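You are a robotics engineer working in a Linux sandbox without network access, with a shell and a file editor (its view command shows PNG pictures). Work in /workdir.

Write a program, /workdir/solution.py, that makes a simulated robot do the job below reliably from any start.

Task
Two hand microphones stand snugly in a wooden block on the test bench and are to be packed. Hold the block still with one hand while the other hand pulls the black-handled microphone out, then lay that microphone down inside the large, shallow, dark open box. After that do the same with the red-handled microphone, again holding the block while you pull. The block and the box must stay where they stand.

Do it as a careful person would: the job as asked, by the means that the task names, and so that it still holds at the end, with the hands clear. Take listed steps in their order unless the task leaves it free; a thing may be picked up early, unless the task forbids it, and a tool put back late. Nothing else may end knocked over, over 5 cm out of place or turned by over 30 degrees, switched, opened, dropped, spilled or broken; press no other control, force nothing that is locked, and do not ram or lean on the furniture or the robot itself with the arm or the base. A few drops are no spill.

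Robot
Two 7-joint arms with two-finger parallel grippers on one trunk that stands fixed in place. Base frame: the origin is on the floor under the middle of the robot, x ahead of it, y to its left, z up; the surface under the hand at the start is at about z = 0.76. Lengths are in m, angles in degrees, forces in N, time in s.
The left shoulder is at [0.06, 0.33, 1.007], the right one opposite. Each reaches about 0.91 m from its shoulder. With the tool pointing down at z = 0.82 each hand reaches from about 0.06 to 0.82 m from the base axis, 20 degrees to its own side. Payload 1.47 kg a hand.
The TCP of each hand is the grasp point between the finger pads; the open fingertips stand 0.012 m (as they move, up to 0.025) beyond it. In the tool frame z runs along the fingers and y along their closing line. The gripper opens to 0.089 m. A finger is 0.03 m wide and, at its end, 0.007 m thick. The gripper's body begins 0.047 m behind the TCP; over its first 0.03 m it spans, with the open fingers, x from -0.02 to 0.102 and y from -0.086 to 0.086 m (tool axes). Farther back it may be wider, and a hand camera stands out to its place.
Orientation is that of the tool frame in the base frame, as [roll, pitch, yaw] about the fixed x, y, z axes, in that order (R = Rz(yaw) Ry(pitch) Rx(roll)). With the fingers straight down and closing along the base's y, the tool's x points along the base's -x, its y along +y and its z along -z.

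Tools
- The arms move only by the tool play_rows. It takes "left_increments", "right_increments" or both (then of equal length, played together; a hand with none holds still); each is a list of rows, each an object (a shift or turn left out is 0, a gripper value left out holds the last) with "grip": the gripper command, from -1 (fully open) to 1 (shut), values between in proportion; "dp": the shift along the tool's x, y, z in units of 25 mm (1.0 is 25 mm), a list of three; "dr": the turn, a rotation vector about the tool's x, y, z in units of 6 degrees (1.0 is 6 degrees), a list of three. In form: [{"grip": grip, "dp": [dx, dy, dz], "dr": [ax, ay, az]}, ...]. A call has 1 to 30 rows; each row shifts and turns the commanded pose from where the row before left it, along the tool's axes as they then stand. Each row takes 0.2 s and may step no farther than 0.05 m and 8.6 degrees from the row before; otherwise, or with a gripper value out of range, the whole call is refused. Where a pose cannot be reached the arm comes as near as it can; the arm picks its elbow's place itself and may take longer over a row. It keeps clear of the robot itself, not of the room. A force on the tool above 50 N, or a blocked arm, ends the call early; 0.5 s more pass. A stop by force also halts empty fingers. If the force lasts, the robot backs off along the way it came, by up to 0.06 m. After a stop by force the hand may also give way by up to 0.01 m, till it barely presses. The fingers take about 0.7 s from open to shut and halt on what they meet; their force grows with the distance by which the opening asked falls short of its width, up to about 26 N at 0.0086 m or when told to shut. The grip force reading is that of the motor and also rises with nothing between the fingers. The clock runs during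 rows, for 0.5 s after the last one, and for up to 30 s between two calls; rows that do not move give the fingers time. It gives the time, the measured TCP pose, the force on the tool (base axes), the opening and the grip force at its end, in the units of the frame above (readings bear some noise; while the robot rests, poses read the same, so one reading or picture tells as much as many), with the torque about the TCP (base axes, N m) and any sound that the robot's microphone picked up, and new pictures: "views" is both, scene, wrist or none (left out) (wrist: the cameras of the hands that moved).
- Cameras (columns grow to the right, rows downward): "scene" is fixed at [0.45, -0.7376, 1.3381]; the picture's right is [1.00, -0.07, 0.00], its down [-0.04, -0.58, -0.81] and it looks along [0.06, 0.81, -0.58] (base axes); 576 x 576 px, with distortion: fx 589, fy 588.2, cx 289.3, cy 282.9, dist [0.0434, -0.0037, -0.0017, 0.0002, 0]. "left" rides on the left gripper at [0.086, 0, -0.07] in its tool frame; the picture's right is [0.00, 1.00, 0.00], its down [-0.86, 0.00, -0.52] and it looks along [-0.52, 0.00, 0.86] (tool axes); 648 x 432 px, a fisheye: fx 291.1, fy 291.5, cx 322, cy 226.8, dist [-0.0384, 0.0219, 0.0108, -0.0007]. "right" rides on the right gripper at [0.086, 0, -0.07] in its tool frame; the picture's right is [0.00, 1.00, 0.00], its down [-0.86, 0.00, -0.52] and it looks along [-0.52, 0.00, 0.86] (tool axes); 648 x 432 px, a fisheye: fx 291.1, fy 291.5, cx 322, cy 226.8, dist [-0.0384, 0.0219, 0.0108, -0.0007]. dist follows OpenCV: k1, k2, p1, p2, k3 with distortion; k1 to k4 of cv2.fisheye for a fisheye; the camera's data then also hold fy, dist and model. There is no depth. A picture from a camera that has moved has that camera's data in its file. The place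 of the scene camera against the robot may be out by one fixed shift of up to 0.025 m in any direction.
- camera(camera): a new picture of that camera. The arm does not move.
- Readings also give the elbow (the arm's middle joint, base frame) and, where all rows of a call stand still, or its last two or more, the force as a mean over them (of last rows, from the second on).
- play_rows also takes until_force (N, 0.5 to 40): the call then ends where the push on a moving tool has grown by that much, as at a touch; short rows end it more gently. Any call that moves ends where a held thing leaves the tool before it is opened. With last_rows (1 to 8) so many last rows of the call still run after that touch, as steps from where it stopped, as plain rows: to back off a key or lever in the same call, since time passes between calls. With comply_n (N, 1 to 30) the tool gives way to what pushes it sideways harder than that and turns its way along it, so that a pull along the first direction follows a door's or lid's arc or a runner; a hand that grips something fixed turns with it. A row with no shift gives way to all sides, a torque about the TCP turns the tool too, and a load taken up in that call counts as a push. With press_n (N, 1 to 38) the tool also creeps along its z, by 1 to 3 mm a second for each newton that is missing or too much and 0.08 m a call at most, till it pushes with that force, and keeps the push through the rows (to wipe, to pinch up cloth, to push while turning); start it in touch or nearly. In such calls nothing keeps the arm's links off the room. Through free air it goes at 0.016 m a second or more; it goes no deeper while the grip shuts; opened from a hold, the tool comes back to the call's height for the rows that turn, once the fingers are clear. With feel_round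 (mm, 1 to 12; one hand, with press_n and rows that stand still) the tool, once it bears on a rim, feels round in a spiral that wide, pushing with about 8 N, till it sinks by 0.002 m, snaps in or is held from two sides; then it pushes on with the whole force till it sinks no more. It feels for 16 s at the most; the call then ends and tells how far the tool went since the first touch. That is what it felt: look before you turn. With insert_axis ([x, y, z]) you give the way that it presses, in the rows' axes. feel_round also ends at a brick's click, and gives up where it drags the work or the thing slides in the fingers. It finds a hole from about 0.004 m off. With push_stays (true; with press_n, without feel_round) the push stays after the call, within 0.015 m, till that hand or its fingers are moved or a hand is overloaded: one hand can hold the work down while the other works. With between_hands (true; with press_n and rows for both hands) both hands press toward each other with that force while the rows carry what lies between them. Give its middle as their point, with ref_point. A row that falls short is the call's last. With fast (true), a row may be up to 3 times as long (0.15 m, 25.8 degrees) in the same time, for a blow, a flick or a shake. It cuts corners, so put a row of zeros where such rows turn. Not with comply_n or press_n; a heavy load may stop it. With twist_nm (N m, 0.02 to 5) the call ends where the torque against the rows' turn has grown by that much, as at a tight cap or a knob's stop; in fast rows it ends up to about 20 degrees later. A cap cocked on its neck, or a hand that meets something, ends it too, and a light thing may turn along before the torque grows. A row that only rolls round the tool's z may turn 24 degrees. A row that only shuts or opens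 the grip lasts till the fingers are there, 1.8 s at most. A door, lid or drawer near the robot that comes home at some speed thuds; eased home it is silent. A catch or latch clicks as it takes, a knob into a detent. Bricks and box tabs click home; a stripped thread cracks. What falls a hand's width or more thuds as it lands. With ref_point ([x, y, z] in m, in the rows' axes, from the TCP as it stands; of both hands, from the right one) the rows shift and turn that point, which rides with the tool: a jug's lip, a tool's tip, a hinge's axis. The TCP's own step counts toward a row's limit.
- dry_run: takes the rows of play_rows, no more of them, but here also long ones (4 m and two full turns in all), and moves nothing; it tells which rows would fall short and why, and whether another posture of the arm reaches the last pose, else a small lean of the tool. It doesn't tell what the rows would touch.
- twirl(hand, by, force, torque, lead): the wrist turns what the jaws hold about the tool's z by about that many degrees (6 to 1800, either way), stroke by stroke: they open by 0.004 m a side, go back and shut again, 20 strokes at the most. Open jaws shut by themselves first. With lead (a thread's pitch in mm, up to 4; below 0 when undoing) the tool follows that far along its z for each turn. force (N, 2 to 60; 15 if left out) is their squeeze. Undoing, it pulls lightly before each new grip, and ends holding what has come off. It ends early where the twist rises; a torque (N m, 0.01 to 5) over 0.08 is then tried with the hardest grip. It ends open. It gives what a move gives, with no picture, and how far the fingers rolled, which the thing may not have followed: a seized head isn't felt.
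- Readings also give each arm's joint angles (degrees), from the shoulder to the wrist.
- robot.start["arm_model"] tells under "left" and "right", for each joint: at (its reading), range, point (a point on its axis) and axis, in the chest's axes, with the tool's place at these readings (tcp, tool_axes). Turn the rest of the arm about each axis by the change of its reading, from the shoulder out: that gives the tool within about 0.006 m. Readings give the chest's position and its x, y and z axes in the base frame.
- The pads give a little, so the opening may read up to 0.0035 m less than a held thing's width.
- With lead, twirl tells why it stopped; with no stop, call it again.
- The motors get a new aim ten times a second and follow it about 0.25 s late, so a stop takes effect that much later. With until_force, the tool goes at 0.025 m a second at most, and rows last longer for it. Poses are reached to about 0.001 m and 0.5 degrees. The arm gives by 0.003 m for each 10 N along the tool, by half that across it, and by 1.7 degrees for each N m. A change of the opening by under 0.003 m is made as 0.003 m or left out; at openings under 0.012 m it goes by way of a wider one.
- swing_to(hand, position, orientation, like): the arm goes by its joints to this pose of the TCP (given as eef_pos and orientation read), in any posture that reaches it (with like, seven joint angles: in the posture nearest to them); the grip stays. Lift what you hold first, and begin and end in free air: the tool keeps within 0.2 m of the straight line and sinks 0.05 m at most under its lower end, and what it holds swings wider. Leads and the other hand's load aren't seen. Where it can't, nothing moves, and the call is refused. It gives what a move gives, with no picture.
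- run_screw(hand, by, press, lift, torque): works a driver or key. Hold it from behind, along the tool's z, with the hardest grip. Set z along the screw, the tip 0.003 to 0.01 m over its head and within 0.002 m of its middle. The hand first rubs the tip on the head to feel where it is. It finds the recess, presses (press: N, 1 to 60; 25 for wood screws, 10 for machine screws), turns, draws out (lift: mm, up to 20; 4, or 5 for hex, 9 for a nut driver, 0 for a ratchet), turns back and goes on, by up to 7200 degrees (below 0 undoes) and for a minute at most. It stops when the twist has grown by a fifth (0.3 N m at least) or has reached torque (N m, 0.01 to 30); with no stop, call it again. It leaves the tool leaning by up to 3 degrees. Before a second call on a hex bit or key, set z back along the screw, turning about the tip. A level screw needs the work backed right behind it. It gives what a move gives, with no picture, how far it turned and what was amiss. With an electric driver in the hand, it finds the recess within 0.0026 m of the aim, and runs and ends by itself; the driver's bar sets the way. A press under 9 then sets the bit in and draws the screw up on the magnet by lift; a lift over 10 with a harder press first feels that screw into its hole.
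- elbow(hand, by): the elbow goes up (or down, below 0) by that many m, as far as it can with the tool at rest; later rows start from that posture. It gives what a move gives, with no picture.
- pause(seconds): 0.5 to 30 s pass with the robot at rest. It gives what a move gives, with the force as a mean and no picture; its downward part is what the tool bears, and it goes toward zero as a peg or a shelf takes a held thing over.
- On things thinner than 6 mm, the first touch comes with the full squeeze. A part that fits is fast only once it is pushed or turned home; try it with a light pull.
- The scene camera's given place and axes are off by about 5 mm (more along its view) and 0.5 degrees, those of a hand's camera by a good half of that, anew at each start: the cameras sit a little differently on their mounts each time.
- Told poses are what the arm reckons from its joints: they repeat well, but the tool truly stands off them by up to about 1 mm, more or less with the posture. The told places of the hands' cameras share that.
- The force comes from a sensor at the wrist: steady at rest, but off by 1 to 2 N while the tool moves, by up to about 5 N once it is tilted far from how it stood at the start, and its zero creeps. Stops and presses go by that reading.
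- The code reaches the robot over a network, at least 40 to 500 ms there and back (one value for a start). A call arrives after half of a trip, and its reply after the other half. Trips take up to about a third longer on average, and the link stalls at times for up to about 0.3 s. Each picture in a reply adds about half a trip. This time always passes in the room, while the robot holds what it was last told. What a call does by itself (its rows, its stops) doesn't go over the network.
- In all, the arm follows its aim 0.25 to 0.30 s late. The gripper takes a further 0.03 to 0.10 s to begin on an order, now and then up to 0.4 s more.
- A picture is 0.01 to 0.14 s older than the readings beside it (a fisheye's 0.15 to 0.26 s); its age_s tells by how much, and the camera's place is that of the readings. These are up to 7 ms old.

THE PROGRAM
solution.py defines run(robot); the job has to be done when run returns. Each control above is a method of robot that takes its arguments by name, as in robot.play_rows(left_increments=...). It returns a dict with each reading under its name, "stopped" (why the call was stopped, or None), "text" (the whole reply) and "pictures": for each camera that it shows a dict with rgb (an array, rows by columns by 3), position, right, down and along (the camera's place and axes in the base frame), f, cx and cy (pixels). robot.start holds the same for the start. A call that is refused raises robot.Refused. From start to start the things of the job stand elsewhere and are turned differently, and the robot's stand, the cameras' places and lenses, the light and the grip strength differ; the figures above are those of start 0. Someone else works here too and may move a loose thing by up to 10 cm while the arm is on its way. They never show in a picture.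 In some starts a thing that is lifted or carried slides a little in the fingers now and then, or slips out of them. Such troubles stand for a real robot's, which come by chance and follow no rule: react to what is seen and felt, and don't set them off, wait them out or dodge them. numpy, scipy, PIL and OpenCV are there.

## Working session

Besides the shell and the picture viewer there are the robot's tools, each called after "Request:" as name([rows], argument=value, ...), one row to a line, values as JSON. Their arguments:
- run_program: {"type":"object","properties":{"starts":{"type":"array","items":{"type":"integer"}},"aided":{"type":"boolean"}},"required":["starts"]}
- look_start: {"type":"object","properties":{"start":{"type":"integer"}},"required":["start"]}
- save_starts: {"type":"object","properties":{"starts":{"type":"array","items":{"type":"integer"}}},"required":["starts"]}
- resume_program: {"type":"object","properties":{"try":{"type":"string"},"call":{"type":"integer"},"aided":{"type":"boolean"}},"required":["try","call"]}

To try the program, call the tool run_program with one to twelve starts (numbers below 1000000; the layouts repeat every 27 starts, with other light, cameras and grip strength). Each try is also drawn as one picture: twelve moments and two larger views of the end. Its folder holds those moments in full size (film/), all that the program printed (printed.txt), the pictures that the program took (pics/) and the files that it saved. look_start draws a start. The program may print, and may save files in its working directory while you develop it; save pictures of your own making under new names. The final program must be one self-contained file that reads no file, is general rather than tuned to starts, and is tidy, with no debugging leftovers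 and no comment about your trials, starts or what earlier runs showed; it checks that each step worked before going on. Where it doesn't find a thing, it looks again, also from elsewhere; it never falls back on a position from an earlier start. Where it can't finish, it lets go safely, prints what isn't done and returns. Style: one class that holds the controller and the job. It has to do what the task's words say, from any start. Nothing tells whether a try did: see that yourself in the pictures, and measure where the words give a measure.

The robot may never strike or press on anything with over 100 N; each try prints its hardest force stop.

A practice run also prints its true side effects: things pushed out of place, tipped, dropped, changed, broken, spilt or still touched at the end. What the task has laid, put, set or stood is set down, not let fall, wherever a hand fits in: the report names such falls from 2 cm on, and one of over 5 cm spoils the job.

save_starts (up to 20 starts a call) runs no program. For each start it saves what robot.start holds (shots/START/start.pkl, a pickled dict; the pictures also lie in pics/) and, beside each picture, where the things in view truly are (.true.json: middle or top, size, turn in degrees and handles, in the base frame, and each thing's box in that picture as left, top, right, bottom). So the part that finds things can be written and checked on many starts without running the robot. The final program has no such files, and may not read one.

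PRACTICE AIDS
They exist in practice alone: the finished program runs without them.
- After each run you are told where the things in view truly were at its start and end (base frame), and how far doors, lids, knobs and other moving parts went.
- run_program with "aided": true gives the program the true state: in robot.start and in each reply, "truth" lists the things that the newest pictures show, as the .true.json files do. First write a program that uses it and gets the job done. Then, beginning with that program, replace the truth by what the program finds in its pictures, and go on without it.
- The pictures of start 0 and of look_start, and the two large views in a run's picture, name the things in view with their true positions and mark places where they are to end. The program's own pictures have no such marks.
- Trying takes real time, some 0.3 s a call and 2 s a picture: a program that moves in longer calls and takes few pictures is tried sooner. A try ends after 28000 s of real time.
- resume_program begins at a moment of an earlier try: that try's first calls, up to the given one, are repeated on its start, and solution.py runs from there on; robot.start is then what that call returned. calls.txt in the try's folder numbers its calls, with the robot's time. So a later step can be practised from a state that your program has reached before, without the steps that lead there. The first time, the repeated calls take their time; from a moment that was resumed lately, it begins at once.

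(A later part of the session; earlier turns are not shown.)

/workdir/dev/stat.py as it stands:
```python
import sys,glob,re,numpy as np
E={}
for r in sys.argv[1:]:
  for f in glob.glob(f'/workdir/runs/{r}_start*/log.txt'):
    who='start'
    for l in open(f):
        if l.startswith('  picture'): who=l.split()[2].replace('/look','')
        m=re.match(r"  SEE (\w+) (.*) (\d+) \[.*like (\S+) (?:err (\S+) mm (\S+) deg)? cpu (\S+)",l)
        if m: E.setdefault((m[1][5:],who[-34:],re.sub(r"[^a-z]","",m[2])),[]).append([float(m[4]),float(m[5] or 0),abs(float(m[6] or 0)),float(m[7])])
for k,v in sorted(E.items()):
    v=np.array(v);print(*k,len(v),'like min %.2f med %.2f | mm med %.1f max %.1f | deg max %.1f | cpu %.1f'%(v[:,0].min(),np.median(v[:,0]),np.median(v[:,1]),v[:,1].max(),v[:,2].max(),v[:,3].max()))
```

```bash
cd /workdir && sed -n 60,135p runs/015_start238/log.txt | cut -c1-230; cat runs/015_start238/printed.txt
```

```text
  SEE find_block ['red'] 2 [0.7909 0.1764 4.9355] like 0.84 err 3.0 mm -0.2 deg cpu 0.4 
t=74.8 play_rows pull/grip right p=[0.7238, 0.1293, 0.9003] F=[-0.1, 0.5, 0.6] w=0.0473 q=[6.7, 59.9, 48.6, 77.0, -127.4, 42.4, 102.4] 
t=75.6 play_rows pull/move right p=[0.726, 0.1303, 0.9003] F=[0.0, -0.2, 0.2] w=0.0473 q=[7.6, 60.4, 48.6, 76.0, -126.5, 43.8, 102.2] 
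t=79.2 play_rows pull/move right p=[0.7863, 0.146, 0.8715] F=[-0.3, 0.3, 0.4] w=0.0473 q=[16.3, 76.3, 47.7, 48.5, -123.4, 36.9, 89.3] 
t=80.2 play_rows pull/take/grip right p=[0.7863, 0.1459, 0.8716] F=[-0.2, 0.0, 0.5] w=0.0345 q=[16.3, 76.3, 47.7, 48.5, -123.5, 36.9, 89.4] 
   inhand red h [-0.0094 -0.0001  0.0143 -0.0001]
t=82.5 play_rows pull/take/move right p=[0.7865, 0.145, 0.9408] F=[-0.1, 0.6, -2.2] w=0.0352 q=[13.9, 70.9, 52.6, 51.4, -118.4, 39.9, 82.0] 
!!SLID red h [-0.0094 -0.0001  0.0143 -0.0001] [-0.016  -0.0001  0.0172  0.0018] t 82.5
t=83.9 play_rows pull/move right p=[0.7101, 0.1256, 0.9406] F=[-0.3, 0.5, -2.2] w=0.0352 q=[4.8, 54.4, 51.1, 81.6, -123.0, 45.0, 101.1] 
t=89.7 play_rows lay/move right p=[0.3078, -0.1251, 0.8953] F=[-0.1, -0.1, -3.0] w=0.0352 q=[-52.7, 41.6, 102.8, 132.2, -34.1, 84.6, 29.6] 
  picture 19 lay/look left
  picture 20 lay/look right
  picture 21 lay/look scene
  SEE find_box  3 [ 0.3243 -0.162   0.7395] like 0.58 err 19.9 mm -1.6 deg cpu 0.5 
t=92.1 play_rows lay/lower/move right p=[0.3074, -0.1236, 0.8401] F=[-0.1, 0.2, -2.4] w=0.0352 q=[-47.0, 41.8, 92.4, 135.5, -38.3, 76.5, 31.3] 
t=96.2 play_rows lay/lower/touch right p=[0.3073, -0.1233, 0.7952] F=[0.2, 0.0, -2.8] w=0.0352 q=[-40.8, 42.3, 82.8, 136.9, -42.6, 70.2, 32.6] stopped in row 17 (right hand): the force on the tool changed by as much as was asked; 
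t=97.4 play_rows lay/grip right p=[0.3074, -0.1233, 0.7953] F=[0.1, -0.1, 0.0] w=0.0525 q=[-40.8, 42.3, 82.8, 136.9, -42.6, 70.2, 32.6] 
t=99.0 play_rows lay/move right p=[0.3071, -0.124, 0.8951] F=[0.0, 0.0, -0.2] w=0.0525 q=[-53.2, 40.8, 102.8, 132.3, -33.1, 83.8, 29.6] 
t=100.2 play_rows lay/grip right p=[0.307, -0.124, 0.8951] F=[0.0, 0.1, 0.0] w=0.0887 q=[-53.1, 40.8, 102.7, 132.3, -33.1, 83.9, 29.6] 
  picture 22 lay/look right
  picture 23 lay/look left
  picture 24 lay/look scene
  SEE find_box  3 [ 0.3247 -0.1632  0.7692] like 0.58 err 20.1 mm 0.1 deg cpu 0.5 
  SEE find_lying red 1 [ 0.2949 -0.1331  0.7827  0.7303  0.6786  0.0785] like 1.00 err 4.9 mm along 5 across 1 up -0 tilt 86/85 cpu 0.1 
  SEE find_lying black 1 [ 0.3547 -0.1951  0.7827  0.7436  0.664   0.0785] like 0.90 err 3.2 mm along -2 across -3 up -0 tilt 86/85 cpu 0.1 
t=102.8 play_rows lay/rise right p=[0.3069, -0.1243, 1.0205] F=[0.1, 0.1, -0.5] w=0.0887 q=[-57.5, 39.8, 117.1, 118.0, -25.2, 102.0, 28.5] 
t=104.2 play_rows withdraw/grip left p=[0.7756, 0.2303, 0.8049] F=[-0.1, 0.3, 0.2] w=0.0887 q=[-13.1, 66.6, 7.9, 61.3, 70.3, 70.4, -123.8] 
t=105.6 play_rows withdraw left p=[0.7564, 0.3031, 0.8321] F=[0.0, -0.1, 0.1] w=0.0885 q=[-19.6, 62.3, 6.5, 64.3, 67.6, 76.8, -124.1] 
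t=107.9 play_rows withdraw/rise left p=[0.7568, 0.303, 1.0201] F=[0.2, 0.1, -0.1] w=0.0887 q=[-21.0, 46.6, 8.0, 63.6, 65.2, 82.5, -108.4] 
!!MOVED microphone block [ 0.788  0.177  0.79  -0.076] [ 0.845  0.215  0.79  -0.077] t 107.9
DONE Both microphones lie in the box.
Both microphones lie in the box.
```

View /workdir/runs/015_start238/film.png

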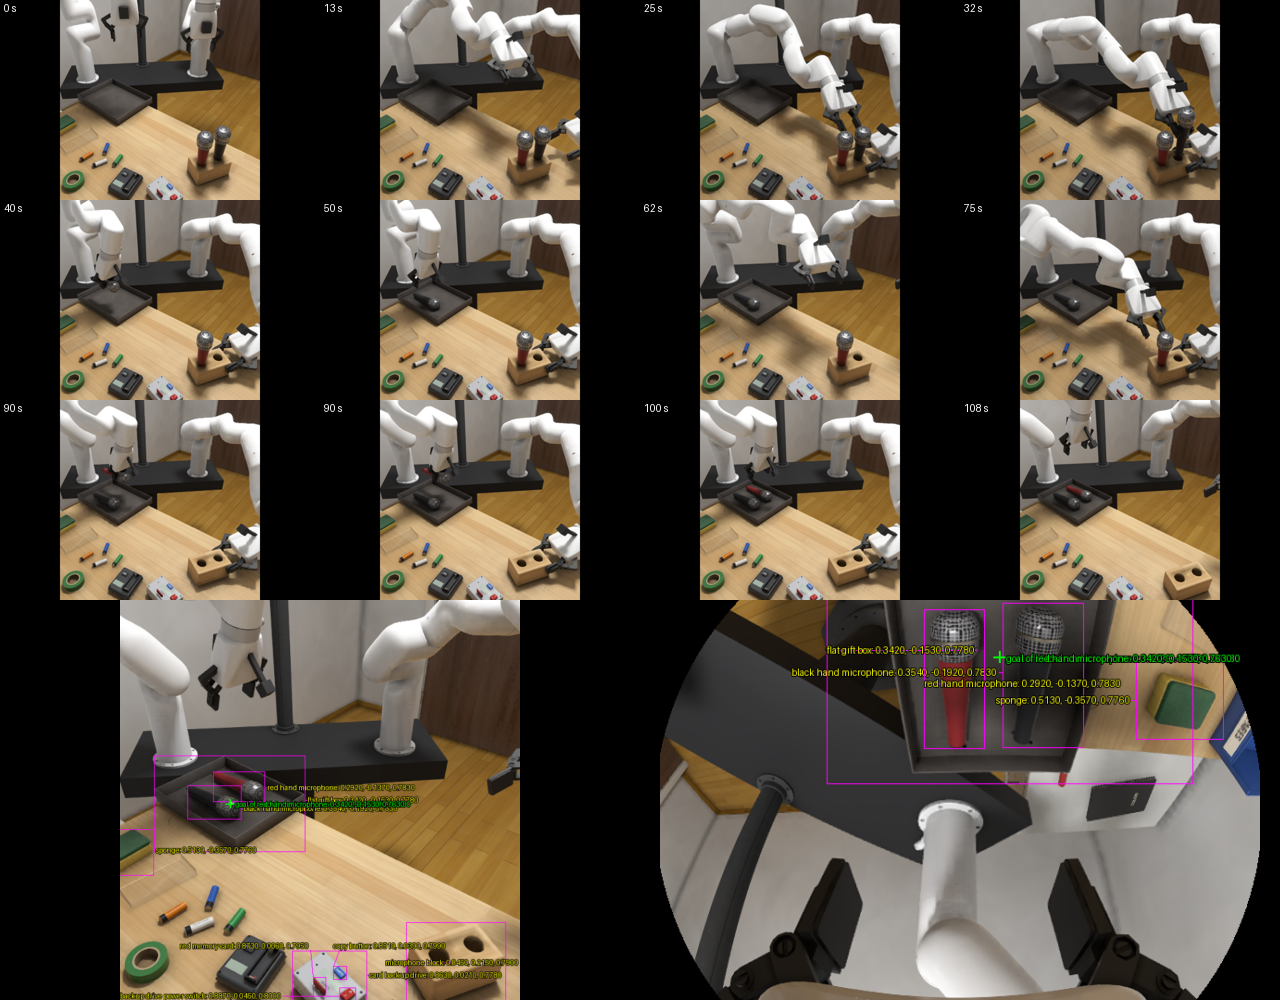

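```bash
cd /workdir && cat src/job.py
```

```text
class Packer:
    """The controller of both arms, and the job."""

    def __init__(self, robot):
        self.robot = robot
        self.state = robot.start
        chest = np.array(robot.start["chest position"])
        self.arms = {}
        for hand in HANDS:
            arm = {key: np.array(value) for key, value in robot.start["arm_model"][hand].items()}
            self.arms[hand] = dict(arm, point=arm["point"] + chest, tcp=arm["tcp"] + chest)
        self.camera_shift = {camera: np.zeros(3) for camera in robot.start["pictures"]}
        self.block = self.box = None  # spots: x, y, yaw
        self.standing = list(COLOURS)  # the microphones in the block
        self.lying = {}  # the middle and the axis of those seen lying
        self.laid = set()  # those that were set down in the box
        self.overview = []  # the views in which all was last looked for
        self.carrier = None  # the hand that carries one
        self.grasp = GRASPS[0]  # how it does

    # ------------------------------------------------------------------ moving

    def call(self, control, **arguments):
        reply = getattr(self.robot, control)(**arguments)
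        if "left_eef_pos" in reply:
            self.state = reply
        return reply

    def pose(self, hand):
        axes = Rotation.from_euler("xyz", self.state[hand + "_orientation"], degrees=True).as_matrix()
        return np.array(self.state[hand + "_eef_pos"]), axes

    def joints(self, hand):
        return np.radians([self.state[hand + "_joint angles"]])

    def play(self, hand, rows, **options):
        """Plays rows, and tells why they were stopped, if they were."""
        for first in range(0, len(rows), 30):
            reply = self.call("play_rows", **{hand + "_increments": rows[first:first + 30]}, **options)
            if reply["stopped"]:
                return reply["stopped"]
        return None

    def rows(self, hand, path, step):
        poses = [self.pose(hand)] + waypoints([self.pose(hand), *path], step)
        return [{"dp": (r.T @ (q - p) / 0.025).tolist(), "dr": (np.degrees(r.T @ turn_between(r, s)) / 6).tolist()}
                for (p, r), (q, s) in zip(poses, poses[1:])]

    def move(self, hand, *path, step=0.025, **options):
        """Moves the tool in straight lines through the poses, and checks that it arrived."""
        stopped = self.play(hand, self.rows(hand, path, step), **options)
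        if stopped:
            raise RuntimeError(stopped)
        if np.linalg.norm(self.pose(hand)[0] - path[-1][0]) > 0.006:
            raise RuntimeError(f"the {hand} hand fell short of its goal")

    def touch(self, hand, depth, force):
        """Lowers the tool gently by at most that depth, and tells whether it met something."""
        goal = shifted(self.pose(hand), -depth * UP)
        stopped = self.play(hand, self.rows(hand, [goal], 0.003), until_force=force)
        if stopped and "force" not in stopped:
            raise RuntimeError(stopped)
        return bool(stopped)

    def grip(self, hand, opening):
        self.play(hand, [{"grip": grip_for(opening)}])
        return self.state[hand + "_opening"]

    def postures(self, hand, path, endings=(), like=None):
        """Postures that the arm can swing to and follow a path and one of its endings in.

        The first are those with the most ease, and nearest to the given posture or the present one.
        """
        arm, now = self.arms[hand], self.joints(hand)
        seeds = np.random.default_rng(0).uniform(*np.radians(arm["range"]).T * 0.8, (300, 7))
        joints, ease = reach(arm, np.vstack([now, seeds]), path[0], 40)
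        heights = np.array([lowest_point(arm, now + t * (joints - now)) for t in np.linspace(0, 0.9, 10)])
        ease[heights.min(0) < np.minimum(BENCH + 0.19, heights[0] - 0.005)] = 0
        joints = joints[ease > LEAST_EASE]
        if not len(joints):
            return []
        last, ease = follow(arm, joints, path)
        if endings:
            ease = np.minimum(ease, np.max([follow(arm, last, [path[-1], *end])[1] for end in endings], 0))
        merit = np.minimum(ease, 0.06) - 0.004 * np.linalg.norm(joints - (now if like is None else like), axis=1)
        return [joints[i] for i in np.argsort(-merit) if ease[i] > LEAST_EASE]

    def swing(self, hand, pose, postures):
        """Swings the arm through free air to a pose, in the first of the postures that it can take."""
        orientation = Rotation.from_matrix(pose[1]).as_euler("xyz", degrees=True).tolist()
        for posture in postures[:20]:
            try:
                reply = self.call("swing_to", hand=hand, position=pose[0].tolist(), orientation=orientation,
                                  like=np.degrees(posture).tolist())
            except self.robot.Refused:
                continue
            if reply["stopped"]:
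                raise RuntimeError(reply["stopped"])
            return
        raise RuntimeError(f"the {hand} arm finds no way to its next place")

    def rise(self, hand):
        """Brings the tool clear above all things, drawing it towards its shoulder if it must."""
        pose, arm = self.pose(hand), self.arms[hand]
        if pose[0][2] < CLEAR_HEIGHT:
            inward = unit((arm["point"][0] - pose[0]) * [1, 1, 0])
            goals = [shifted(pose, (TRAVEL_HEIGHT - 0.02 - pose[0][2]) * UP + by * inward) for by in (0, 0.05, 0.1)]
            goal = max(goals, key=lambda goal: min(follow(arm, self.joints(hand), [pose, goal])[1][0], 0.04))
            if self.play(hand, self.rows(hand, [goal], 0.025)) or self.pose(hand)[0][2] < CLEAR_HEIGHT:
                raise RuntimeError(f"the {hand} hand cannot rise")

    def withdraw(self, hand):
        """Lets go of what the fingers hold or press, backs off and rises."""
        if self.pose(hand)[0][2] < CLEAR_HEIGHT:
            if self.state[hand + "_opening"] < 0.01:
                self.play(hand, self.rows(hand, [shifted(self.pose(hand), 0.02 * UP)], 0.01))
            else:
                self.grip(hand, self.state[hand + "_opening"] + 0.019)
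            self.play(hand, self.rows(hand, [backed(self.pose(hand), 0.08)], 0.025))
            self.rise(hand)
        if self.state[hand + "_opening"] < FULL_OPENING - 0.005:
            self.grip(hand, FULL_OPENING)

    def station(self, hand, x, y, heading):
        """Stations an empty hand high over the bench, its camera looking ahead and down."""
        pose = np.array([x, y, 1.08]), tool_axes(UP, level(np.radians(heading)), 32)
        if np.linalg.norm(self.pose(hand)[0] - pose[0]) > 0.02:
            self.withdraw(hand)
            self.swing(hand, pose, self.postures(hand, [pose], like=np.radians(self.arms[hand]["at"])))

    def park(self, hand):
        """Takes the hand out of the other's way, to its own side."""
        side = 1 if hand == "left" else -1
        self.station(hand, 0.42, 0.5 * side, -30 * side)

    def gaps(self, points, colour):
        """How far points are from the things of the job, but for the microphone of this colour."""
        mics = {each: standing_mic(seat_of(self.block, each)) for each in self.standing} | self.lying
        return gaps_to(self.box, self.block, [mic for each, mic in mics.items() if each != colour], points)

    def clears(self, path, colour, carrying):
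        """Whether a hand that goes to or with a microphone keeps off all else."""
        facing, along = self.grasp
        aside = opening_round(along) / 2 + 0.004
        balls = [HAND_BALLS, lattice([-0.01, 0, 0.01], [-aside, aside], [-0.02, -0.005, 0.01], [0.006])]
        if carrying:
            axis = facing * tool_axes(UP, level(0.0), GRASP_PITCH)[2]
            balls.append(np.column_stack(mic_balls(GRASP_DEPTH * UP - along * axis, axis)))
        balls = np.vstack(balls)
        centres = np.array([position + balls[:, :3] @ axes.T for position, axes in waypoints(path, 0.01)])
        return (np.minimum(self.gaps(centres, colour), centres[..., 2] - BENCH + 0.004) > balls[:, 3]).all()

    # ------------------------------------------------------------------ seeing

    def view(self, camera, picture):
        view = make_view(picture)
        view["position"] += view["axes"] @ self.camera_shift[camera]
        return view

    def look(self, *cameras):
        return [self.view(camera, self.call("camera", camera=camera)["pictures"][camera]) for camera in cameras]

    def calibrate(self, camera, view, edges_in, span):
        """Corrects a camera's place by edges whose own place is known."""
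        move, strength = fit([view], edges_in, np.zeros(3), [*span, 0])
        if strength > 0.2:
            view["position"] -= move[:3]
            self.camera_shift[camera] = self.camera_shift[camera] - move[:3] @ view["axes"]

    def survey(self):
        """Finds the box and the block in the first pictures."""
        views = {camera: make_view(picture) for camera, picture in self.robot.start["pictures"].items()}
        for hand in HANDS:
            fingers = self.pose(hand), self.state[hand + "_opening"]
            self.calibrate(hand, views[hand], lambda view: finger_edges(view, *fingers), [0.008] * 3)
        if not self.locate_box(views["scene"], [views[hand] for hand in HANDS]):
            raise RuntimeError("the box is not in sight")
        if not self.locate_block([views["scene"]], COLOURS):
            raise RuntimeError("the block is not in sight")

    def locate_box(self, scene, wrists):
        """Searches the whole bench for the box, and sets the scene camera right by it."""
        box, likeness = find_box([scene, *wrists], None)
        if likeness > LEAST_LIKENESS:
            self.box, _ = fit_spot(wrists, box_edges, box, 0.04, 12)
            self.calibrate("scene", scene, lambda view: box_edges(view, self.box), [0.04, 0.04, 0])
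        return likeness > LEAST_LIKENESS

    def locate_block(self, views, colours):
        """Searches the whole bench for the block with these microphones in it."""
        block, likeness = find_block(views, colours, self.block, anywhere=True)
        if min(likeness) > LEAST_LIKENESS:
            self.block, self.standing = block, list(colours)
        return min(likeness) > LEAST_LIKENESS

    def check_block(self, leeway):
        """Finds the block anew from close by; the hands' plan holds only if it is within the leeway."""
        block, likeness = find_block(self.look(*HANDS), self.standing, self.block)
        if likeness[0] < LEAST_LIKENESS:
            raise RuntimeError(f"the {self.standing[0]} microphone is not seen in the block")
        change = max(np.linalg.norm((seat_of(block, colour) - seat_of(self.block, colour))[:2]) for colour in COLOURS)
        self.block = block
        if change > leeway:
            raise RuntimeError("the block is not where it was")

    def check_box(self, views):
        """Finds the box anew; a partly hidden one counts only where it was before."""
        box, likeness = find_box(views, self.box)
        shift = (box - self.box) * [1, 1, 0]
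        if np.linalg.norm(shift) > 0.03:
            if likeness < LEAST_LIKENESS:
                raise RuntimeError("the box is not seen where it was")
            self.lying = {colour: (middle + shift, axis) for colour, (middle, axis) in self.lying.items()}
        self.box = box

    def locate_lying(self, views, colour, around, span, propped=True):
        """Searches for a microphone that lies within a span around a place, and tells whether it is seen."""
        mic, likeness = find_lying(views, colour, around, span, lambda points: self.gaps(points, colour), propped)
        self.lying.pop(colour, None)
        if likeness > LEAST_LIKENESS:
            self.lying[colour] = mic
        return colour in self.lying

    def in_box(self, colour):
        return colour in self.lying and (
            np.abs(in_axes_of(self.box, ends_of(*self.lying[colour])))[:, :2] < BOX[:2] / 2).all()

    def unpacked(self):
        """The microphones that have not yet been both set down in the box and seen lying there."""
        return [colour for colour in COLOURS if colour not in self.laid or not self.in_box(colour)]

    def look_around(self):
        """Looks for everything afresh, from one pair of lookouts after another."""
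        for hand in HANDS:
            self.park(hand)
        self.overview = views = self.look("scene")
        for lookout in LOOKOUTS:
            for hand in HANDS:
                self.station(hand, *lookout[hand])
            views += self.look(*HANDS)
            for hand in HANDS:
                self.park(hand)
            if self.locate_box(views[0], views[1:]) and self.locate_mics(views):
                return
        raise RuntimeError("the box or a microphone is nowhere to be seen")

    def locate_mics(self, views):
        """Finds each microphone, in the block or lying, and tells whether none is missing."""
        self.standing, self.lying = [], {}
        if self.block is None:
            return self.locate_block(views, COLOURS)
        for colours in (COLOURS, COLOURS[1:]):
            if not self.laid.intersection(colours) and self.locate_block(views, colours):
                break
        return all(colour in self.standing or self.locate_lying(views, colour, (self.box + self.block) / 2, 0.4)
                   for colour in COLOURS[::-1])

    # ------------------------------------------------------------------ pulling

    def pull_poses(self, colour, way):
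        """The holding hand's path to the block, and the pulling hand's path to the microphone and out."""
        holder, clamps, skew = way
        side = 1 if holder == "left" else -1
        middle, along = np.array([*self.block[:2], BENCH]), level(self.block[2])
        away = np.cross(UP, along)
        away *= np.sign(away @ middle)
        inward = side * np.cross(away, UP)
        if clamps:
            hold = middle - 0.055 * inward + 0.045 * UP, tool_axes(UP, inward, 20)
            near = shifted(backed(hold, 0.06), 0.02 * UP)
        else:
            axes = tool_axes(UP, turn(-side * np.radians(20) * UP) @ away, 25) @ turn(-side * np.pi / 2 * UP)
            corner = middle - 0.046 * inward - 0.023 * away + BLOCK[2] * UP
            hold = corner + axes @ [0, 0.007 * side, -0.0245], axes
            near = shifted(backed(hold, 0.08), 0.02 * UP)
        ahead = turn(side * np.radians(skew) * UP) @ away
        handle = middle + SEAT[colour] * along + (STANDING + self.grasp[1]) * UP
        grasp = backed((handle, tool_axes(UP, ahead, GRASP_PITCH)), GRASP_DEPTH)
        lifted = shifted(grasp, 0.07 * UP)
        return ([backed(hold, 0.12, TRAVEL_HEIGHT), near, hold],
                [backed(grasp, 0.14, TRAVEL_HEIGHT), backed(grasp, 0.07), grasp, lifted, shifted(lifted, -0.08 * ahead)])

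    def get_ready(self, colour):
        """Chooses which hand holds the block and how, and brings both hands before it."""
        ways = [(holder, True, skew) for holder in HANDS for skew in (0, 10)]
        ways += [(holder, False, 60) for holder in HANDS[::-1]]
        for way in ways:
            holder, puller = way[0], OTHER[way[0]]
            holding, pulling = self.pull_poses(colour, way)
            holds = self.postures(holder, holding)
            pulls = holds and self.postures(puller, pulling, self.paths_down(colour, self.places(colour), pulling[-1]))
            if pulls:
                swings = [(puller, pulling[0], pulls), (holder, holding[0], holds)]
                room = [np.linalg.norm(pose[0] - self.pose(OTHER[hand])[0]) for hand, pose, _ in swings]
                for i in np.argsort(room)[::-1]:
                    self.swing(*swings[i])
                return way
        raise RuntimeError("the block is out of the hands' reach")

    def within_reach(self, colour, way):
        """Whether both arms can follow their paths in the postures that they have now."""
        return all(follow(self.arms[hand], self.joints(hand), [self.pose(hand), *path[1:]])[1][0] > LEAST_EASE
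                   for hand, path in zip((way[0], OTHER[way[0]]), self.pull_poses(colour, way)))

    def hold_block(self, colour, way):
        holder, clamps, _ = way
        self.move(holder, self.pull_poses(colour, way)[0][1])
        self.check_block(0.02)
        hold = self.pull_poses(colour, way)[0][2]
        if clamps:
            self.move(holder, backed(hold, 0.05))
            self.move(holder, hold, until_force=6)
            if abs(self.grip(holder, 0) - BLOCK[1]) > 0.006:
                raise RuntimeError("the block is not between the fingers")
        else:
            self.grip(holder, 0)
            self.move(holder, shifted(hold, 0.012 * UP))
            if not self.touch(holder, 0.022, 4):
                raise RuntimeError("the block is not under the fingers")
            self.play(holder, [{}] * 8, press_n=12, comply_n=3, push_stays=True, insert_axis=(-hold[1][2]).tolist())
            if np.linalg.norm(self.pose(holder)[0] - hold[0]) > 0.01:
                raise RuntimeError("the fingers did not come to rest on the block")

    def pull(self, colour):
        """Pulls a microphone out while the other hand holds the block."""
        self.grasp = GRASPS[0]
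        way = self.get_ready(colour)
        self.check_block(0.05)
        if not self.within_reach(colour, way):
            way = self.get_ready(colour)
        self.hold_block(colour, way)
        hand = OTHER[way[0]]
        self.move(hand, self.pull_poses(colour, way)[1][1])
        self.check_block(0.02)
        _, near, grasp, lifted, clear = self.pull_poses(colour, way)[1]
        self.grip(hand, 0.047)
        self.move(hand, near)
        self.move(hand, grasp, until_force=8)
        self.take(hand, lifted)
        self.standing.remove(colour)
        self.move(hand, clear, step=0.02)

    def take(self, hand, lifted):
        """Shuts the fingers on a handle and lifts it."""
        self.grip(hand, 0)
        self.check_held(hand)
        self.move(hand, lifted, step=0.008)
        self.check_held(hand)
        self.carrier = hand

    def holds_mic(self, hand):
        return 0.02 < self.state[hand + "_opening"] < 0.05

    def check_held(self, hand):
        if not self.holds_mic(hand):
            raise RuntimeError(f"no microphone is in the {hand} hand")

    # ------------------------------------------------------------------ laying

    def places(self, colour):
        """The microphone as it is to lie, either way round: at its place in the box, or where it has room."""
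        along = level(self.box[2])
        across = np.cross(UP, along) * np.sign(np.cross(UP, along) @ self.box)
        shifts = lattice(np.linspace(-0.04, 0.04, 5), np.linspace(-0.06, 0.06, 25))
        middles = self.box * [1, 1, 0] + shifts @ [along, across] + (BENCH + BOX_FLOOR + LYING) * UP
        mics = []
        for head in (along, -along):
            axis = unit(head + np.tan(np.radians(LYING_RISE)) * UP)
            centres, radii = mic_balls(middles, axis)
            room = np.minimum((self.gaps(centres, colour) - radii).min(1), 0.03)
            mics.append((middles[np.argmax(4 * room - np.linalg.norm(shifts - [0, PLACE[colour]], axis=1))], axis))
        return mics

    def paths_down(self, colour, mics, carried_from=None):
        """Free ways to the grasp of a microphone that lies in one of these ways: over it, and down at it."""
        facing, along = self.grasp
        paths = []
        for lean, (middle, axis) in product((0, -10, 10, -20, 20), mics):
            ahead = turn(np.radians(lean) * axis) @ unit(axis[2] * axis - UP)
            down = backed((middle + along * axis, tool_axes(facing * axis, ahead, GRASP_PITCH)), GRASP_DEPTH)
            path = [shifted(down, 0.1 * UP), down]
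            if self.clears([carried_from or path[0], *path], colour, carried_from is not None):
                paths.append(path)
        return paths

    def straight_paths_down(self, hand, colour, mics):
        """Those of the free ways down that the hand can take from where it is, the best first."""
        start, merits, paths = self.pose(hand), [], []
        for path in self.paths_down(colour, mics, start if self.carrier else None):
            ease = follow(self.arms[hand], self.joints(hand), [start, *path])[1][0]
            if ease > LEAST_EASE / 2:
                lean, turning = abs(path[0][1][2, 1]), np.linalg.norm(turn_between(start[1], path[0][1]))
                merits.append(min(ease, 0.05) - 0.05 * lean - 0.01 * turning)
                paths.append(path)
        return [paths[i] for i in np.argsort(merits)[::-1]]

    def best_path_down(self, hand, colour, mics):
        for path in self.straight_paths_down(hand, colour, mics):
            return path
        raise RuntimeError(f"the {hand} hand has no free way down with or to the {colour} microphone")

    def swing_over(self, hand, colour, mics, then=()):
        """Swings a hand over a way down, in a posture that also reaches the next; tells whether it could."""
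        for over, down in self.paths_down(colour, mics):
            high = shifted(over, (TRAVEL_HEIGHT - over[0][2]) * UP)
            endings = self.paths_down(colour, then, over)
            postures = self.postures(hand, [high, down, over], endings) if endings or not then else []
            if postures:
                self.swing(hand, high, postures)
                return True
        return False

    def lower(self, hand, colour):
        """Lowers the carried microphone till it rests, and tells whether it does so on the box's floor.

        One that has turned in the fingers lands early, on one end; a firmer push turns it back.
        """
        over, down = self.best_path_down(hand, colour, self.places(colour))
        self.move(hand, over, shifted(down, 0.045 * UP), step=0.02)
        self.check_held(hand)
        for force in (2.5, 8):
            rests = self.touch(hand, self.pose(hand)[0][2] - down[0][2] + 0.01, force)
            if self.pose(hand)[0][2] < down[0][2] + 0.015:
                return rests
        return False

    def lay(self, colour):
        """Lays the carried microphone in the box, and looks whether all that were laid lie there."""
        hand = self.carrier
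        if hand == "left":
            self.park("right")
        self.move(hand, self.best_path_down(hand, colour, self.places(colour))[0], step=0.02)
        self.check_box(self.look(*HANDS, "scene"))
        if not self.lower(hand, colour):
            raise RuntimeError(f"the {colour} microphone did not come to rest on the box's floor")
        self.grip(hand, opening_round(self.grasp[1]))
        self.carrier = None
        self.laid.add(colour)
        self.move(hand, shifted(self.pose(hand), 0.1 * UP), step=0.02)
        self.grip(hand, FULL_OPENING)
        views = self.look(hand, OTHER[hand], "scene")
        self.check_box(views)
        for each in (colour, OTHER[colour]):
            if each in self.laid and not (self.locate_lying(views[:1], each, self.box, 0.16, False) and self.in_box(each)):
                raise RuntimeError(f"the {each} microphone is not seen lying in the box")
        self.rise(hand)

    def pick_up(self, colour):
        """Picks up a microphone that has slipped from the fingers, and tells whether they had a way to it."""
        for self.grasp, hand in product(GRASPS, HANDS[::-1]):
            if self.swing_over(hand, colour, [self.lying[colour]], self.places(colour)):
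                break
        else:
            return False
        views = self.look(hand)
        self.move(hand, self.best_path_down(hand, colour, [self.lying[colour]])[0])
        if not self.locate_lying(self.overview + views + self.look(hand), colour, self.lying[colour][0], 0.1):
            raise RuntimeError(f"the {colour} microphone is not seen under the hand")
        paths = self.straight_paths_down(hand, colour, [self.lying[colour]])
        if not paths:
            return False
        over, down = paths[0]
        self.grip(hand, opening_round(self.grasp[1]))
        self.move(hand, over, shifted(down, 0.05 * UP))
        self.touch(hand, 0.05, 4)
        if self.pose(hand)[0][2] > down[0][2] + 0.006:
            raise RuntimeError(f"the fingers met something above the {colour} microphone")
        del self.lying[colour]
        self.laid.discard(colour)
        self.take(hand, over)
        return True

    # ------------------------------------------------------------------ the job

    def pack(self):
        while self.unpacked():
            colour = self.unpacked()[0]
            if colour in self.standing:
                self.pull(colour)
            if self.carrier or self.pick_up(colour):
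                self.lay(colour)
            elif self.in_box(colour):
                print(f"The {colour} microphone slipped into the box, where the fingers have no room to lay it anew.")
                self.laid.add(colour)
            else:
                raise RuntimeError(f"the fingers have no free way to the {colour} microphone")
            for hand in HANDS:
                self.withdraw(hand)

    def recover(self):
        """Gets the hands clear after a trouble, and takes stock."""
        self.call("pause", seconds=1)
        if self.carrier and not self.holds_mic(self.carrier):
            self.carrier = None
        for hand in HANDS:
            if hand != self.carrier:
                self.withdraw(hand)
        if not self.carrier:
            self.look_around()
            return
        hand, colour = self.carrier, self.unpacked()[0]
        self.rise(hand)
        self.park(OTHER[hand])
        self.check_box(self.look(*HANDS, "scene"))
        if not self.straight_paths_down(hand, colour, self.places(colour)):
            self.swing_over(hand, colour, self.places(colour))

    def let_go(self):
        """Sets down what is still carried, and takes the hands clear."""
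        for hand in HANDS:
            try:
                if hand == self.carrier and self.holds_mic(hand):
                    self.lower(hand, self.unpacked()[0])
                self.withdraw(hand)
            except (RuntimeError, self.robot.Refused) as trouble:
                print(f"The {hand} hand is not clear: {trouble}.")

    def run(self):
        troubles = []
        while len(troubles) < MOST_TROUBLES and all(troubles.count(each) < MOST_ALIKE for each in troubles):
            try:
                if troubles:
                    self.recover()
                else:
                    self.survey()
                self.pack()
                print("Both microphones lie in the box.")
                return
            except (RuntimeError, self.robot.Refused) as trouble:
                print(f"Trouble: {trouble}.")
                troubles.append(str(trouble))
        self.let_go()
        for colour in self.unpacked():
            print(f"Not done: the {colour} microphone is not packed.")
```

```bash
cd /workdir && grep -h 'SEE find_box' runs/015_start238/log.txt | cut -c1-150; echo; for d in runs/015_*; do echo $d $(grep 'SEE find_box' $d/log.txt | sed -E 's/.*like ([0-9.]+) err ([0-9.]+) mm ([-0-9.]+) deg.*/\1:\2/' | tr '\n' ' '); done; python3 dev/stat.py 015
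```

```text
  SEE find_box  3 [ 0.3355 -0.1524  0.7379] like 0.74 err 6.5 mm -1.7 deg cpu 0.9 
  SEE find_box  3 [ 0.3274 -0.1642  0.7592] like 0.58 err 18.4 mm -0.5 deg cpu 0.4 
  SEE find_box  3 [ 0.3272 -0.1644  0.7547] like 0.55 err 18.7 mm -0.8 deg cpu 0.5 
  SEE find_box  3 [ 0.3243 -0.162   0.7395] like 0.58 err 19.9 mm -1.6 deg cpu 0.5 
  SEE find_box  3 [ 0.3247 -0.1632  0.7692] like 0.58 err 20.1 mm 0.1 deg cpu 0.5 

runs/015_start216 0.99:2.8 0.91:6.4 0.90:9.4 0.62:5.1 0.52:9.1
runs/015_start218 1.00:8.5 1.00:4.1 0.96:6.7 0.52:4.7 0.53:7.2
runs/015_start220 1.00:10.9 0.60:29.3 0.66:2.8 0.79:2.3 0.80:2.2
runs/015_start222 0.92:6.1 0.89:17.5 0.82:7.6 0.88:17.5 0.85:4.3
runs/015_start224 1.00:3.5 0.74:4.4 0.70:11.7 0.84:3.5 0.88:3.5
runs/015_start226 1.00:2.1 0.72:3.8 0.76:3.2 0.76:3.9 0.82:5.4
runs/015_start229 1.00:5.8 0.73:4.1 0.72:4.3 0.64:1.3 0.75:1.2
runs/015_start231 0.85:5.6 0.93:5.1 1.00:1.9 0.85:1.0 0.87:1.1
runs/015_start233 1.00:15.9 0.91:4.2 0.91:3.3 0.83:6.2 0.93:9.7
runs/015_start238 0.74:6.5 0.58:18.4 0.55:18.7 0.58:19.9 0.58:20.1
runs/015_start240 1.00:5.1 0.85:3.5 0.85:1.8 0.94:9.1 0.98:9.3
runs/015_start241 1.00:2.1 0.82:2.5 0.83:1.9 0.71:3.1 0.78:3.6
block pull/check_block blackred 24 like min 0.81 med 0.87 | mm med 1.4 max 3.2 | deg max 2.3 | cpu 0.8
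block pull/check_block red 24 like min 0.77 med 0.88 | mm med 1.1 max 3.0 | deg max 1.7 | cpu 0.5
block pull/hold_block/check_block blackred 12 like min 0.84 med 0.92 | mm med 1.4 max 3.0 | deg max 3.0 | cpu 0.8
block pull/hold_block/check_block red 12 like min 0.88 med 0.91 | mm med 1.3 max 3.2 | deg max 2.1 | cpu 0.5
block start blackred 12 like min 0.69 med 0.81 | mm med 5.9 max 16.2 | deg max 1.5 | cpu 0.4
box lay  48 like min 0.52 med 0.82 | mm med 4.3 max 29.3 | deg max 2.0 | cpu 0.6
box start  12 like min 0.74 med 1.00 | mm med 5.7 max 15.9 | deg max 1.7 | cpu 0.9
```

```bash
cd /workdir && cat src/vision.py
```

```text
def ramp(value, zero, one):
    return np.clip((value - zero) / (one - zero), 0, 1)


def blur(image, sigma):
    return cv2.GaussianBlur(image, (0, 0), sigma)


def lattice(*ranges):
    return np.stack(np.meshgrid(*ranges, indexing="ij"), -1).reshape(-1, len(ranges))


def project(view, points):
    """The pixels (column, row) at which a picture shows points."""
    x, y, z = np.moveaxis((points - view["position"]) @ view["axes"], -1, 0).astype(np.float32)
    k = [float(value) for value in view["dist"]]
    if view["model"] == "fisheye":
        r = np.hypot(x, y) + 1e-9
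        angle = np.minimum(np.arctan2(r, z), 1.5)
        r2 = angle * angle
        scale = angle / r * (1 + r2 * (k[0] + r2 * (k[1] + r2 * (k[2] + r2 * k[3]))))
        a, b = x * scale, y * scale
    else:
        x, y = x / np.maximum(z, 1e-3), y / np.maximum(z, 1e-3)
        r2 = np.minimum(x * x + y * y, 1.5)
        scale = 1 + r2 * (k[0] + r2 * (k[1] + r2 * k[4]))
        a = x * scale + 2 * k[2] * x * y + k[3] * (r2 + 2 * x * x)
        b = y * scale + 2 * k[3] * x * y + k[2] * (r2 + 2 * y * y)
    return np.stack([view["f"] * a + view["cx"], view["fy"] * b + view["cy"]], -1)


def sample(image, pixels):
    """A map's values at pixels; NaN outside the picture."""
    flat = pixels.reshape(-1, 2).astype(np.float32)
    padded = np.resize(flat, (len(flat) // 1024 + 1, 1024, 2))
    values = cv2.remap(image, padded, None, cv2.INTER_LINEAR, borderValue=np.nan)
    return values.ravel()[:len(flat)].reshape(pixels.shape[:-1])


def share(view, look, points):
    """How much of each set of points (the last but one axis) has that look; unseen points have none."""
    return np.nan_to_num(sample(view[look], project(view, points))).mean(-1)


def make_view(picture):
    """A picture's camera, with maps of how its pixels look.

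    Red, black, wood, grey and mesh run from 0 to 1, for searching. Redness, darkness,
    paleness and blueness step by 1 or more at a thing's edge, for fitting.
    """
    view = {key: picture[key] for key in ("model", "dist", "f", "fy", "cx", "cy")}
    view["position"] = np.array(picture["position"], float)
    view["axes"] = np.column_stack([picture["right"], picture["down"], picture["along"]])
    rgb = blur(picture["rgb"].astype(np.float32), 0.7)
    light, logs = rgb.mean(2), np.log(rgb + 4)
    redder, yellower = logs[..., 0] - logs[..., 1], logs[..., 1] - logs[..., 2]
    redness, warmth = redder - 0.5 * np.abs(yellower), redder + yellower
    red = ramp(redness, 0.22, 0.42)
    plain = ramp(blur(np.abs(redder) + np.abs(yellower), 1), 0.34, 0.2)
    grain = np.log(picture["rgb"].mean(2).astype(np.float32) + 25)
    speckle = np.sqrt(np.abs(cv2.cornerMinEigenVal(blur(grain, 0.8), 9)))
    maps = {"red": red, "black": ramp(light, 75, 40) * (1 - red),
            "wood": ramp(warmth, 0.16, 0.3) * ramp(light, 35, 60) * (1 - red),
            "grey": plain * ramp(light, 190, 150), "mesh": plain * ramp(speckle, 0.015, 0.045),
            "redness": 4 * redness, "darkness": -3 * np.log(light + 10), "paleness": -4 * warmth,
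            "blueness": -7 * blur(warmth, 1)}
    rows, columns = np.indices(light.shape)
    blind = np.hypot(columns - view["cx"], rows - view["cy"]) > 1.11 * view["f"]
    view.update({name: np.where(blind, np.nan, image).astype(np.float32) for name, image in maps.items()})
    return view


def seat_of(block, colour):
    return block + SEAT[colour] * level(block[..., 2])


def standing_mic(seat):
    """The middle and the axis (towards the head) of microphones that stand at seats."""
    return seat * [1, 1, 0] + (BENCH + STANDING) * UP, np.broadcast_to(UP, seat.shape)


def lying_mic(spot):
    """The middle and the axis of microphones (head's x and y, yaw, rise) that have at least one end down."""
    rise = spot[..., 3:]
    axis = np.cos(rise) * level(spot[..., 2]) + np.sin(rise) * UP
    height = np.maximum(HEAD_RADIUS, TAIL_RADIUS + (HEAD_ALONG - TAIL_ALONG) * np.sin(rise))
    return spot[..., :3] * [1, 1, 0] + (BENCH + BOX_FLOOR + height) * UP - HEAD_ALONG * axis, axis


def handle_radius(along):
    return np.interp(along, [-0.06, 0.03], [0.0105, 0.017])


def head_likeness(view, middle, axis):
    """How well a picture bears out the head of each microphone: mesh within, none around."""
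    heads = middle + HEAD_ALONG * axis
    rays = unit(heads - view["position"])[:, None]
    side = unit(np.cross(view["axes"][:, 1], rays))
    angles = np.radians(np.arange(0, 360, 45))[:, None]
    spokes = np.cos(angles) * np.cross(rays, side) + np.sin(angles) * side
    core, rim, around = (share(view, "mesh", heads[:, None] + radius * spokes) for radius in (0.008, 0.019, 0.037))
    return (core + rim) / 2 - around


def mic_likeness(view, middle, axis, bare, edge, fill=None):
    """How well a picture bears out each microphone, with its handle bare at these places: up to 1."""
    along = np.array(bare)[:, None]
    spine, radius = middle[:, None] + along * axis[:, None], handle_radius(along)
    across = unit(np.cross(axis[:, None], spine - view["position"]))
    handle = 0
    for side in (across, -across):
        within, beside = (sample(view[edge], project(view, spine + by * side)) for by in (0.4 * radius, radius + 0.007))
        handle += 0.5 * np.nan_to_num(np.clip(within - beside, -1, 1)).mean(1)
    if fill:
        handle = 0.6 * handle + 0.4 * share(view, fill, spine)
    handle -= 0.3 * share(view, "mesh", spine)
    head = head_likeness(view, middle, axis)
    return 0.5 * np.minimum(handle, head) + 0.25 * (handle + head)


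def box_likeness(view, spots):
    """How well a picture bears out the box at each spot: grey within, wood around."""
    inner = lattice([-0.125, -0.06, 0, 0.06, 0.125], [-0.088, 0, 0.088])
    outer = np.vstack([lattice([-0.11, 0, 0.11], [-0.135, 0.135]), lattice([-0.172, 0.172], [-0.07, 0.07])])
    along = level(spots[:, None, 2])
    middle = spots[:, None] * [1, 1, 0] + (BENCH + BOX[2] / 2) * UP
    inner, outer = (middle + part[:, :1] * along + part[:, 1:] * np.cross(UP, along) for part in (inner, outer))
    within = share(view, "grey", inner) - share(view, "wood", inner)
    return 0.5 * (within + share(view, "wood", outer) - 0.5 * share(view, "grey", outer))


def line_edge(view, a, b, inside, count=10):
    """Points along a straight edge, and for each the way out from the inside as the camera sees it."""
    points = np.linspace(a, b, count + 2)[1:-1]
    outward = unit(np.cross(b - a, points - view["position"]))
    return points, outward * np.sign((outward * (points - inside)).sum(1, keepdims=True))


def cuboid_edges(view, spot, size):
    """The seen edges of a cuboid on the bench, each with whether it is part of the outline."""
    axes, middle = turn(spot[2] * UP), np.array([*spot[:2], BENCH + size[2] / 2])
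    eye, edges = (view["position"] - middle) @ axes, []
    for i, j, k in ((0, 1, 2), (1, 2, 0), (2, 0, 1)):
        for s, t in lattice([-1, 1], [-1, 1]):
            faces = int(s * eye[j] > size[j] / 2) + int(t * eye[k] > size[k] / 2)
            centre = middle + (s * size[j] * axes[:, j] + t * size[k] * axes[:, k]) / 2
            half = size[i] * axes[:, i] / 2
            if faces:
                edges.append((*line_edge(view, centre - half, centre + half, middle, 3 + int(100 * size[i])), faces == 1))
    return edges


def mic_edges(view, middle, axis, colour):
    """A standing microphone's outline, as (points, ways out, map that steps down there)."""
    ray = unit(middle + HEAD_ALONG * axis - view["position"])
    side = unit(np.cross(axis, ray))
    along = np.tile(np.linspace(-0.035, 0.025, 14), 2)[:, None]
    sides = np.repeat([side, -side], 14, 0)
    angles = np.radians(np.linspace(-125, 125, 26))[:, None]
    spokes = np.cos(angles) * np.cross(ray, side) + np.sin(angles) * side
    head = middle + np.where(np.cos(angles) > 0, HEAD_BALLS[1], HEAD_BALLS[0]) * axis + HEAD_RADIUS * spokes
    return [(middle + along * axis + handle_radius(along) * sides, sides, STANDING_EDGE[colour]),
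            (head, spokes, "paleness")]


def block_edges(view, block, colours):
    """The seen edges of the block and of the microphones that stand in it."""
    edges = [(points, outward, None) for points, outward, _ in cuboid_edges(view, block, BLOCK - 0.001)]
    balls = []
    for colour in colours:
        middle, axis = standing_mic(seat_of(block, colour))
        edges += mic_edges(view, middle, axis, colour)
        balls += [(middle + along * axis, HEAD_RADIUS) for along in HEAD_BALLS]
        balls += [(middle + along * axis, handle_radius(along)) for along in np.linspace(-0.03, 0.02, 6)]
    seen = []
    for points, outward, look in edges:
        rays, keep = unit(points - view["position"]), np.ones(len(points), bool)
        for centre, radius in balls:
            gap = np.linalg.norm(np.cross(rays, centre - view["position"]), axis=1)
            keep &= (gap > radius - 0.002) | (((centre - points) * rays).sum(1) > 0)
        seen.append((points[keep], outward[keep], look))
    return seen


def box_edges(view, box):
    return [(points, outward, "paleness") for points, outward, outline in cuboid_edges(view, box, BOX) if outline]


def finger_edges(view, pose, opening):
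    edges = []
    for side in (-1, 1):
        corners = pose[0] + (FINGER_OUTLINE + [0, opening / 2, 0]) * [1, side, 1] @ pose[1].T
        edges += [(*line_edge(view, a, b, corners.mean(0)), "darkness") for a, b in zip(corners, corners[1:])]
    return edges


def fit(views, edges_in, pivot, span):
    """The shift (x, y, z) and the turn about a pivot, within a span, that lay edges best on the pictures.

    Also gives how strongly the edges show there, from 0 to 1.
    """
    best, edges = np.zeros(4), [(view, *edge) for view in views for edge in edges_in(view) if len(edge[0])]
    for scale, width in ((1, 3), (0.3, 2), (0.08, 1.5)):
        moves = best + lattice(*[np.linspace(-s, s, 13) * scale if s else [0] for s in span])
        turns, shifts = turn(moves[:, 3:] * UP).transpose(0, 2, 1), moves[:, None, :3]
        scores, count = 0, 0
        for view, points, outward, look in edges:
            way_out = width * unit(project(view, points + 0.001 * outward) - project(view, points))
            pixels, image = project(view, (points - pivot) @ turns + pivot + shifts), view[look or "darkness"]
            step = sample(image, pixels - way_out) - sample(image, pixels + way_out)
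            count = count + np.isfinite(step).sum(1)
            step = np.nan_to_num(step if look else np.abs(step))
            scores = scores + (step / (1 + np.abs(step))).sum(1)
        best = moves[np.argmax(scores)]
    return best, scores.max() / max(count[np.argmax(scores)], 30)


def fit_spot(views, edges_at, spot, span, angle, pivot=None):
    """A thing's spot (x, y, yaw) near a first guess, and how strongly its edges show."""
    for scale in (1, 0.25):
        about = (spot if pivot is None else pivot(spot)) * [1, 1, 0]
        spans = scale * np.array([span, span, 0, np.radians(angle)])
        move, strength = fit(views, lambda view: edges_at(view, spot), about, spans)
        spot = turn(move[3] * UP) @ (spot - about) + about + [move[0], move[1], move[3]]
    return spot, strength


def spots_around(spot, span, step):
    """A grid of spots around one; over all the bench within reach if there is none."""
    if spot is None:
        return lattice(np.arange(0.2, 1.1, step), np.arange(-0.7, 0.7, step), [0.0])
    steps = np.arange(-span, span, step)
    return lattice(spot[0] + steps, spot[1] + steps, [0.0])


def all_round(spots, along, step):
    """Things at every yaw that have a part, that far along them, at one of the spots."""
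    yaws = np.radians(np.arange(0, 360, step))
    return (spots[:, None] + np.outer(yaws, UP) - along * level(yaws)).reshape(-1, 3)


def better_half(likeness):
    """A thing's likeness over several views; it may be hidden in the others."""
    return np.sort(likeness)[len(likeness) // 2:].mean()


def find_block(views, colours, last, anywhere=False):
    """The spot of the block with these microphones in it, and the likeness of each."""
    def likeness(seats, colour):
        return np.array([mic_likeness(view, *standing_mic(seats), (-0.028, -0.014, 0), STANDING_EDGE[colour], colour)
                         for view in views])

    seats = spots_around(None if anywhere else last, 0.16, 0.006)
    seats = seats[np.argsort(-likeness(seats, "red").sum(0))[:300]]
    if "black" in colours:
        blocks = all_round(seats, SEAT["red"], 6)
    else:
        blocks = seats + last[2] * UP - SEAT["red"] * level(last[2])
    guess = blocks[np.argmax(sum(likeness(seat_of(blocks, colour), colour).sum(0) for colour in colours))]
    fits = [fit_spot(views, lambda view, spot: block_edges(view, spot, colours), spot, 0.015, 20,
                     lambda spot: np.mean([seat_of(spot, colour) for colour in colours], 0))
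            for spot in (guess, last) if spot is not None]
    block = max(fits, key=lambda found: found[1])[0]
    return block, [better_half(likeness(spots_around(seat_of(block, colour), 0.009, 0.003), colour).max(1))
                   for colour in colours]


def find_box(views, last):
    """The spot of the box, near its last one if it has one, and its likeness."""
    boxes = all_round(spots_around(last, 0.14, 0.02), 0, 10)
    boxes = boxes[boxes[:, 2] < np.pi]
    guess = boxes[np.argmax(sum(box_likeness(view, boxes) for view in views))]
    fits = [fit_spot(views, box_edges, spot, 0.04, 12) for spot in (guess, last) if spot is not None]
    box = max(fits, key=lambda found: found[1])[0]
    return box, max(box_likeness(view, box[None])[0] for view in views)


def find_lying(views, colour, around, span, gaps, propped):
    """A microphone that lies flat, or perhaps propped on a thing, and its likeness in the best views."""
    def likeness(spots):
        return np.array([mic_likeness(view, *lying_mic(spots), np.linspace(-0.075, 0.01, 6), LYING_EDGE[colour])
                         for view in views])

    def merit(spots):
        centres, radii = mic_balls(*lying_mic(spots))
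        room = (gaps(centres) - radii).min(1)
        unsupported = ramp(np.abs(np.degrees(spots[:, 3]) - LYING_RISE), 0, 12) * (0.2 + ramp(room, 0.004, 0.02))
        return likeness(spots).mean(0) - 0.3 * ramp(room, -0.004, -0.016) - 0.2 * unsupported

    steps = np.arange(-span, span, 0.007)
    rises = np.radians(LYING_RISE + (np.arange(-32, 49, 8) if propped else np.zeros(1)))
    spots = lattice(around[0] + steps, around[1] + steps, [0], rises)
    spots = spots[gaps(ends_of(*lying_mic(spots))[:, 0]) > HEAD_RADIUS / 2]
    heads = sum(head_likeness(view, *lying_mic(spots)) for view in views)
    spots = spots[np.argsort(-heads)[:200 + 100 * len(rises)], None] + lattice([0], [0], np.radians(range(0, 360, 6)), [0])
    spots = spots.reshape(-1, 4)
    best = spots[np.argmax(merit(spots))]
    spread = np.random.default_rng(0).normal(0, [0.005, 0.005, 0.06, 0.08 * propped], (1500, 4))
    for scale in (1, 1, 0.5):
        spots = best + scale * spread
        best = spots[np.argsort(-merit(spots))[:30]].mean(0)
    return lying_mic(best), better_half(likeness(best[None])[:, 0])


def in_axes_of(spot, points):
    """Points along and across a thing from its middle, and over the bench."""
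    return (points - [*spot[:2], BENCH]) @ turn(spot[2] * UP)


def ends_of(middle, axis):
    """The middle of the head, and the end of the tail."""
    return middle[..., None, :] + np.array([[HEAD_ALONG], [TAIL_ALONG]]) * axis[..., None, :]


def mic_balls(middle, axis):
    """The centres and the radii of balls that fill a microphone."""
    along = np.linspace(TAIL_ALONG + TAIL_RADIUS, 0.02, 7)
    centres = middle[..., None, :] + np.append(along, HEAD_BALLS)[:, None] * axis[..., None, :]
    return centres, np.append(handle_radius(along), [HEAD_RADIUS] * 2)


def gaps_to(box, block, mics, points):
    """How far points are from the box's walls, the block and these microphones."""
    local = in_axes_of(box, points)
    beside = np.abs((np.abs(local[..., :2]) - (BOX[:2] - BOX_WALL) / 2).max(-1)) - BOX_WALL / 2
    gaps = [np.hypot(np.maximum(beside, 0), np.maximum(local[..., 2] - BOX[2], 0)),
            np.linalg.norm(np.maximum(np.abs(in_axes_of(block, points)) - BLOCK * [0.5, 0.5, 1], 0), axis=-1)]
    for mic in mics:
        gaps += [np.linalg.norm(points - centre, axis=-1) - radius for centre, radius in zip(*mic_balls(*mic))]
    return np.min(gaps, 0)
```

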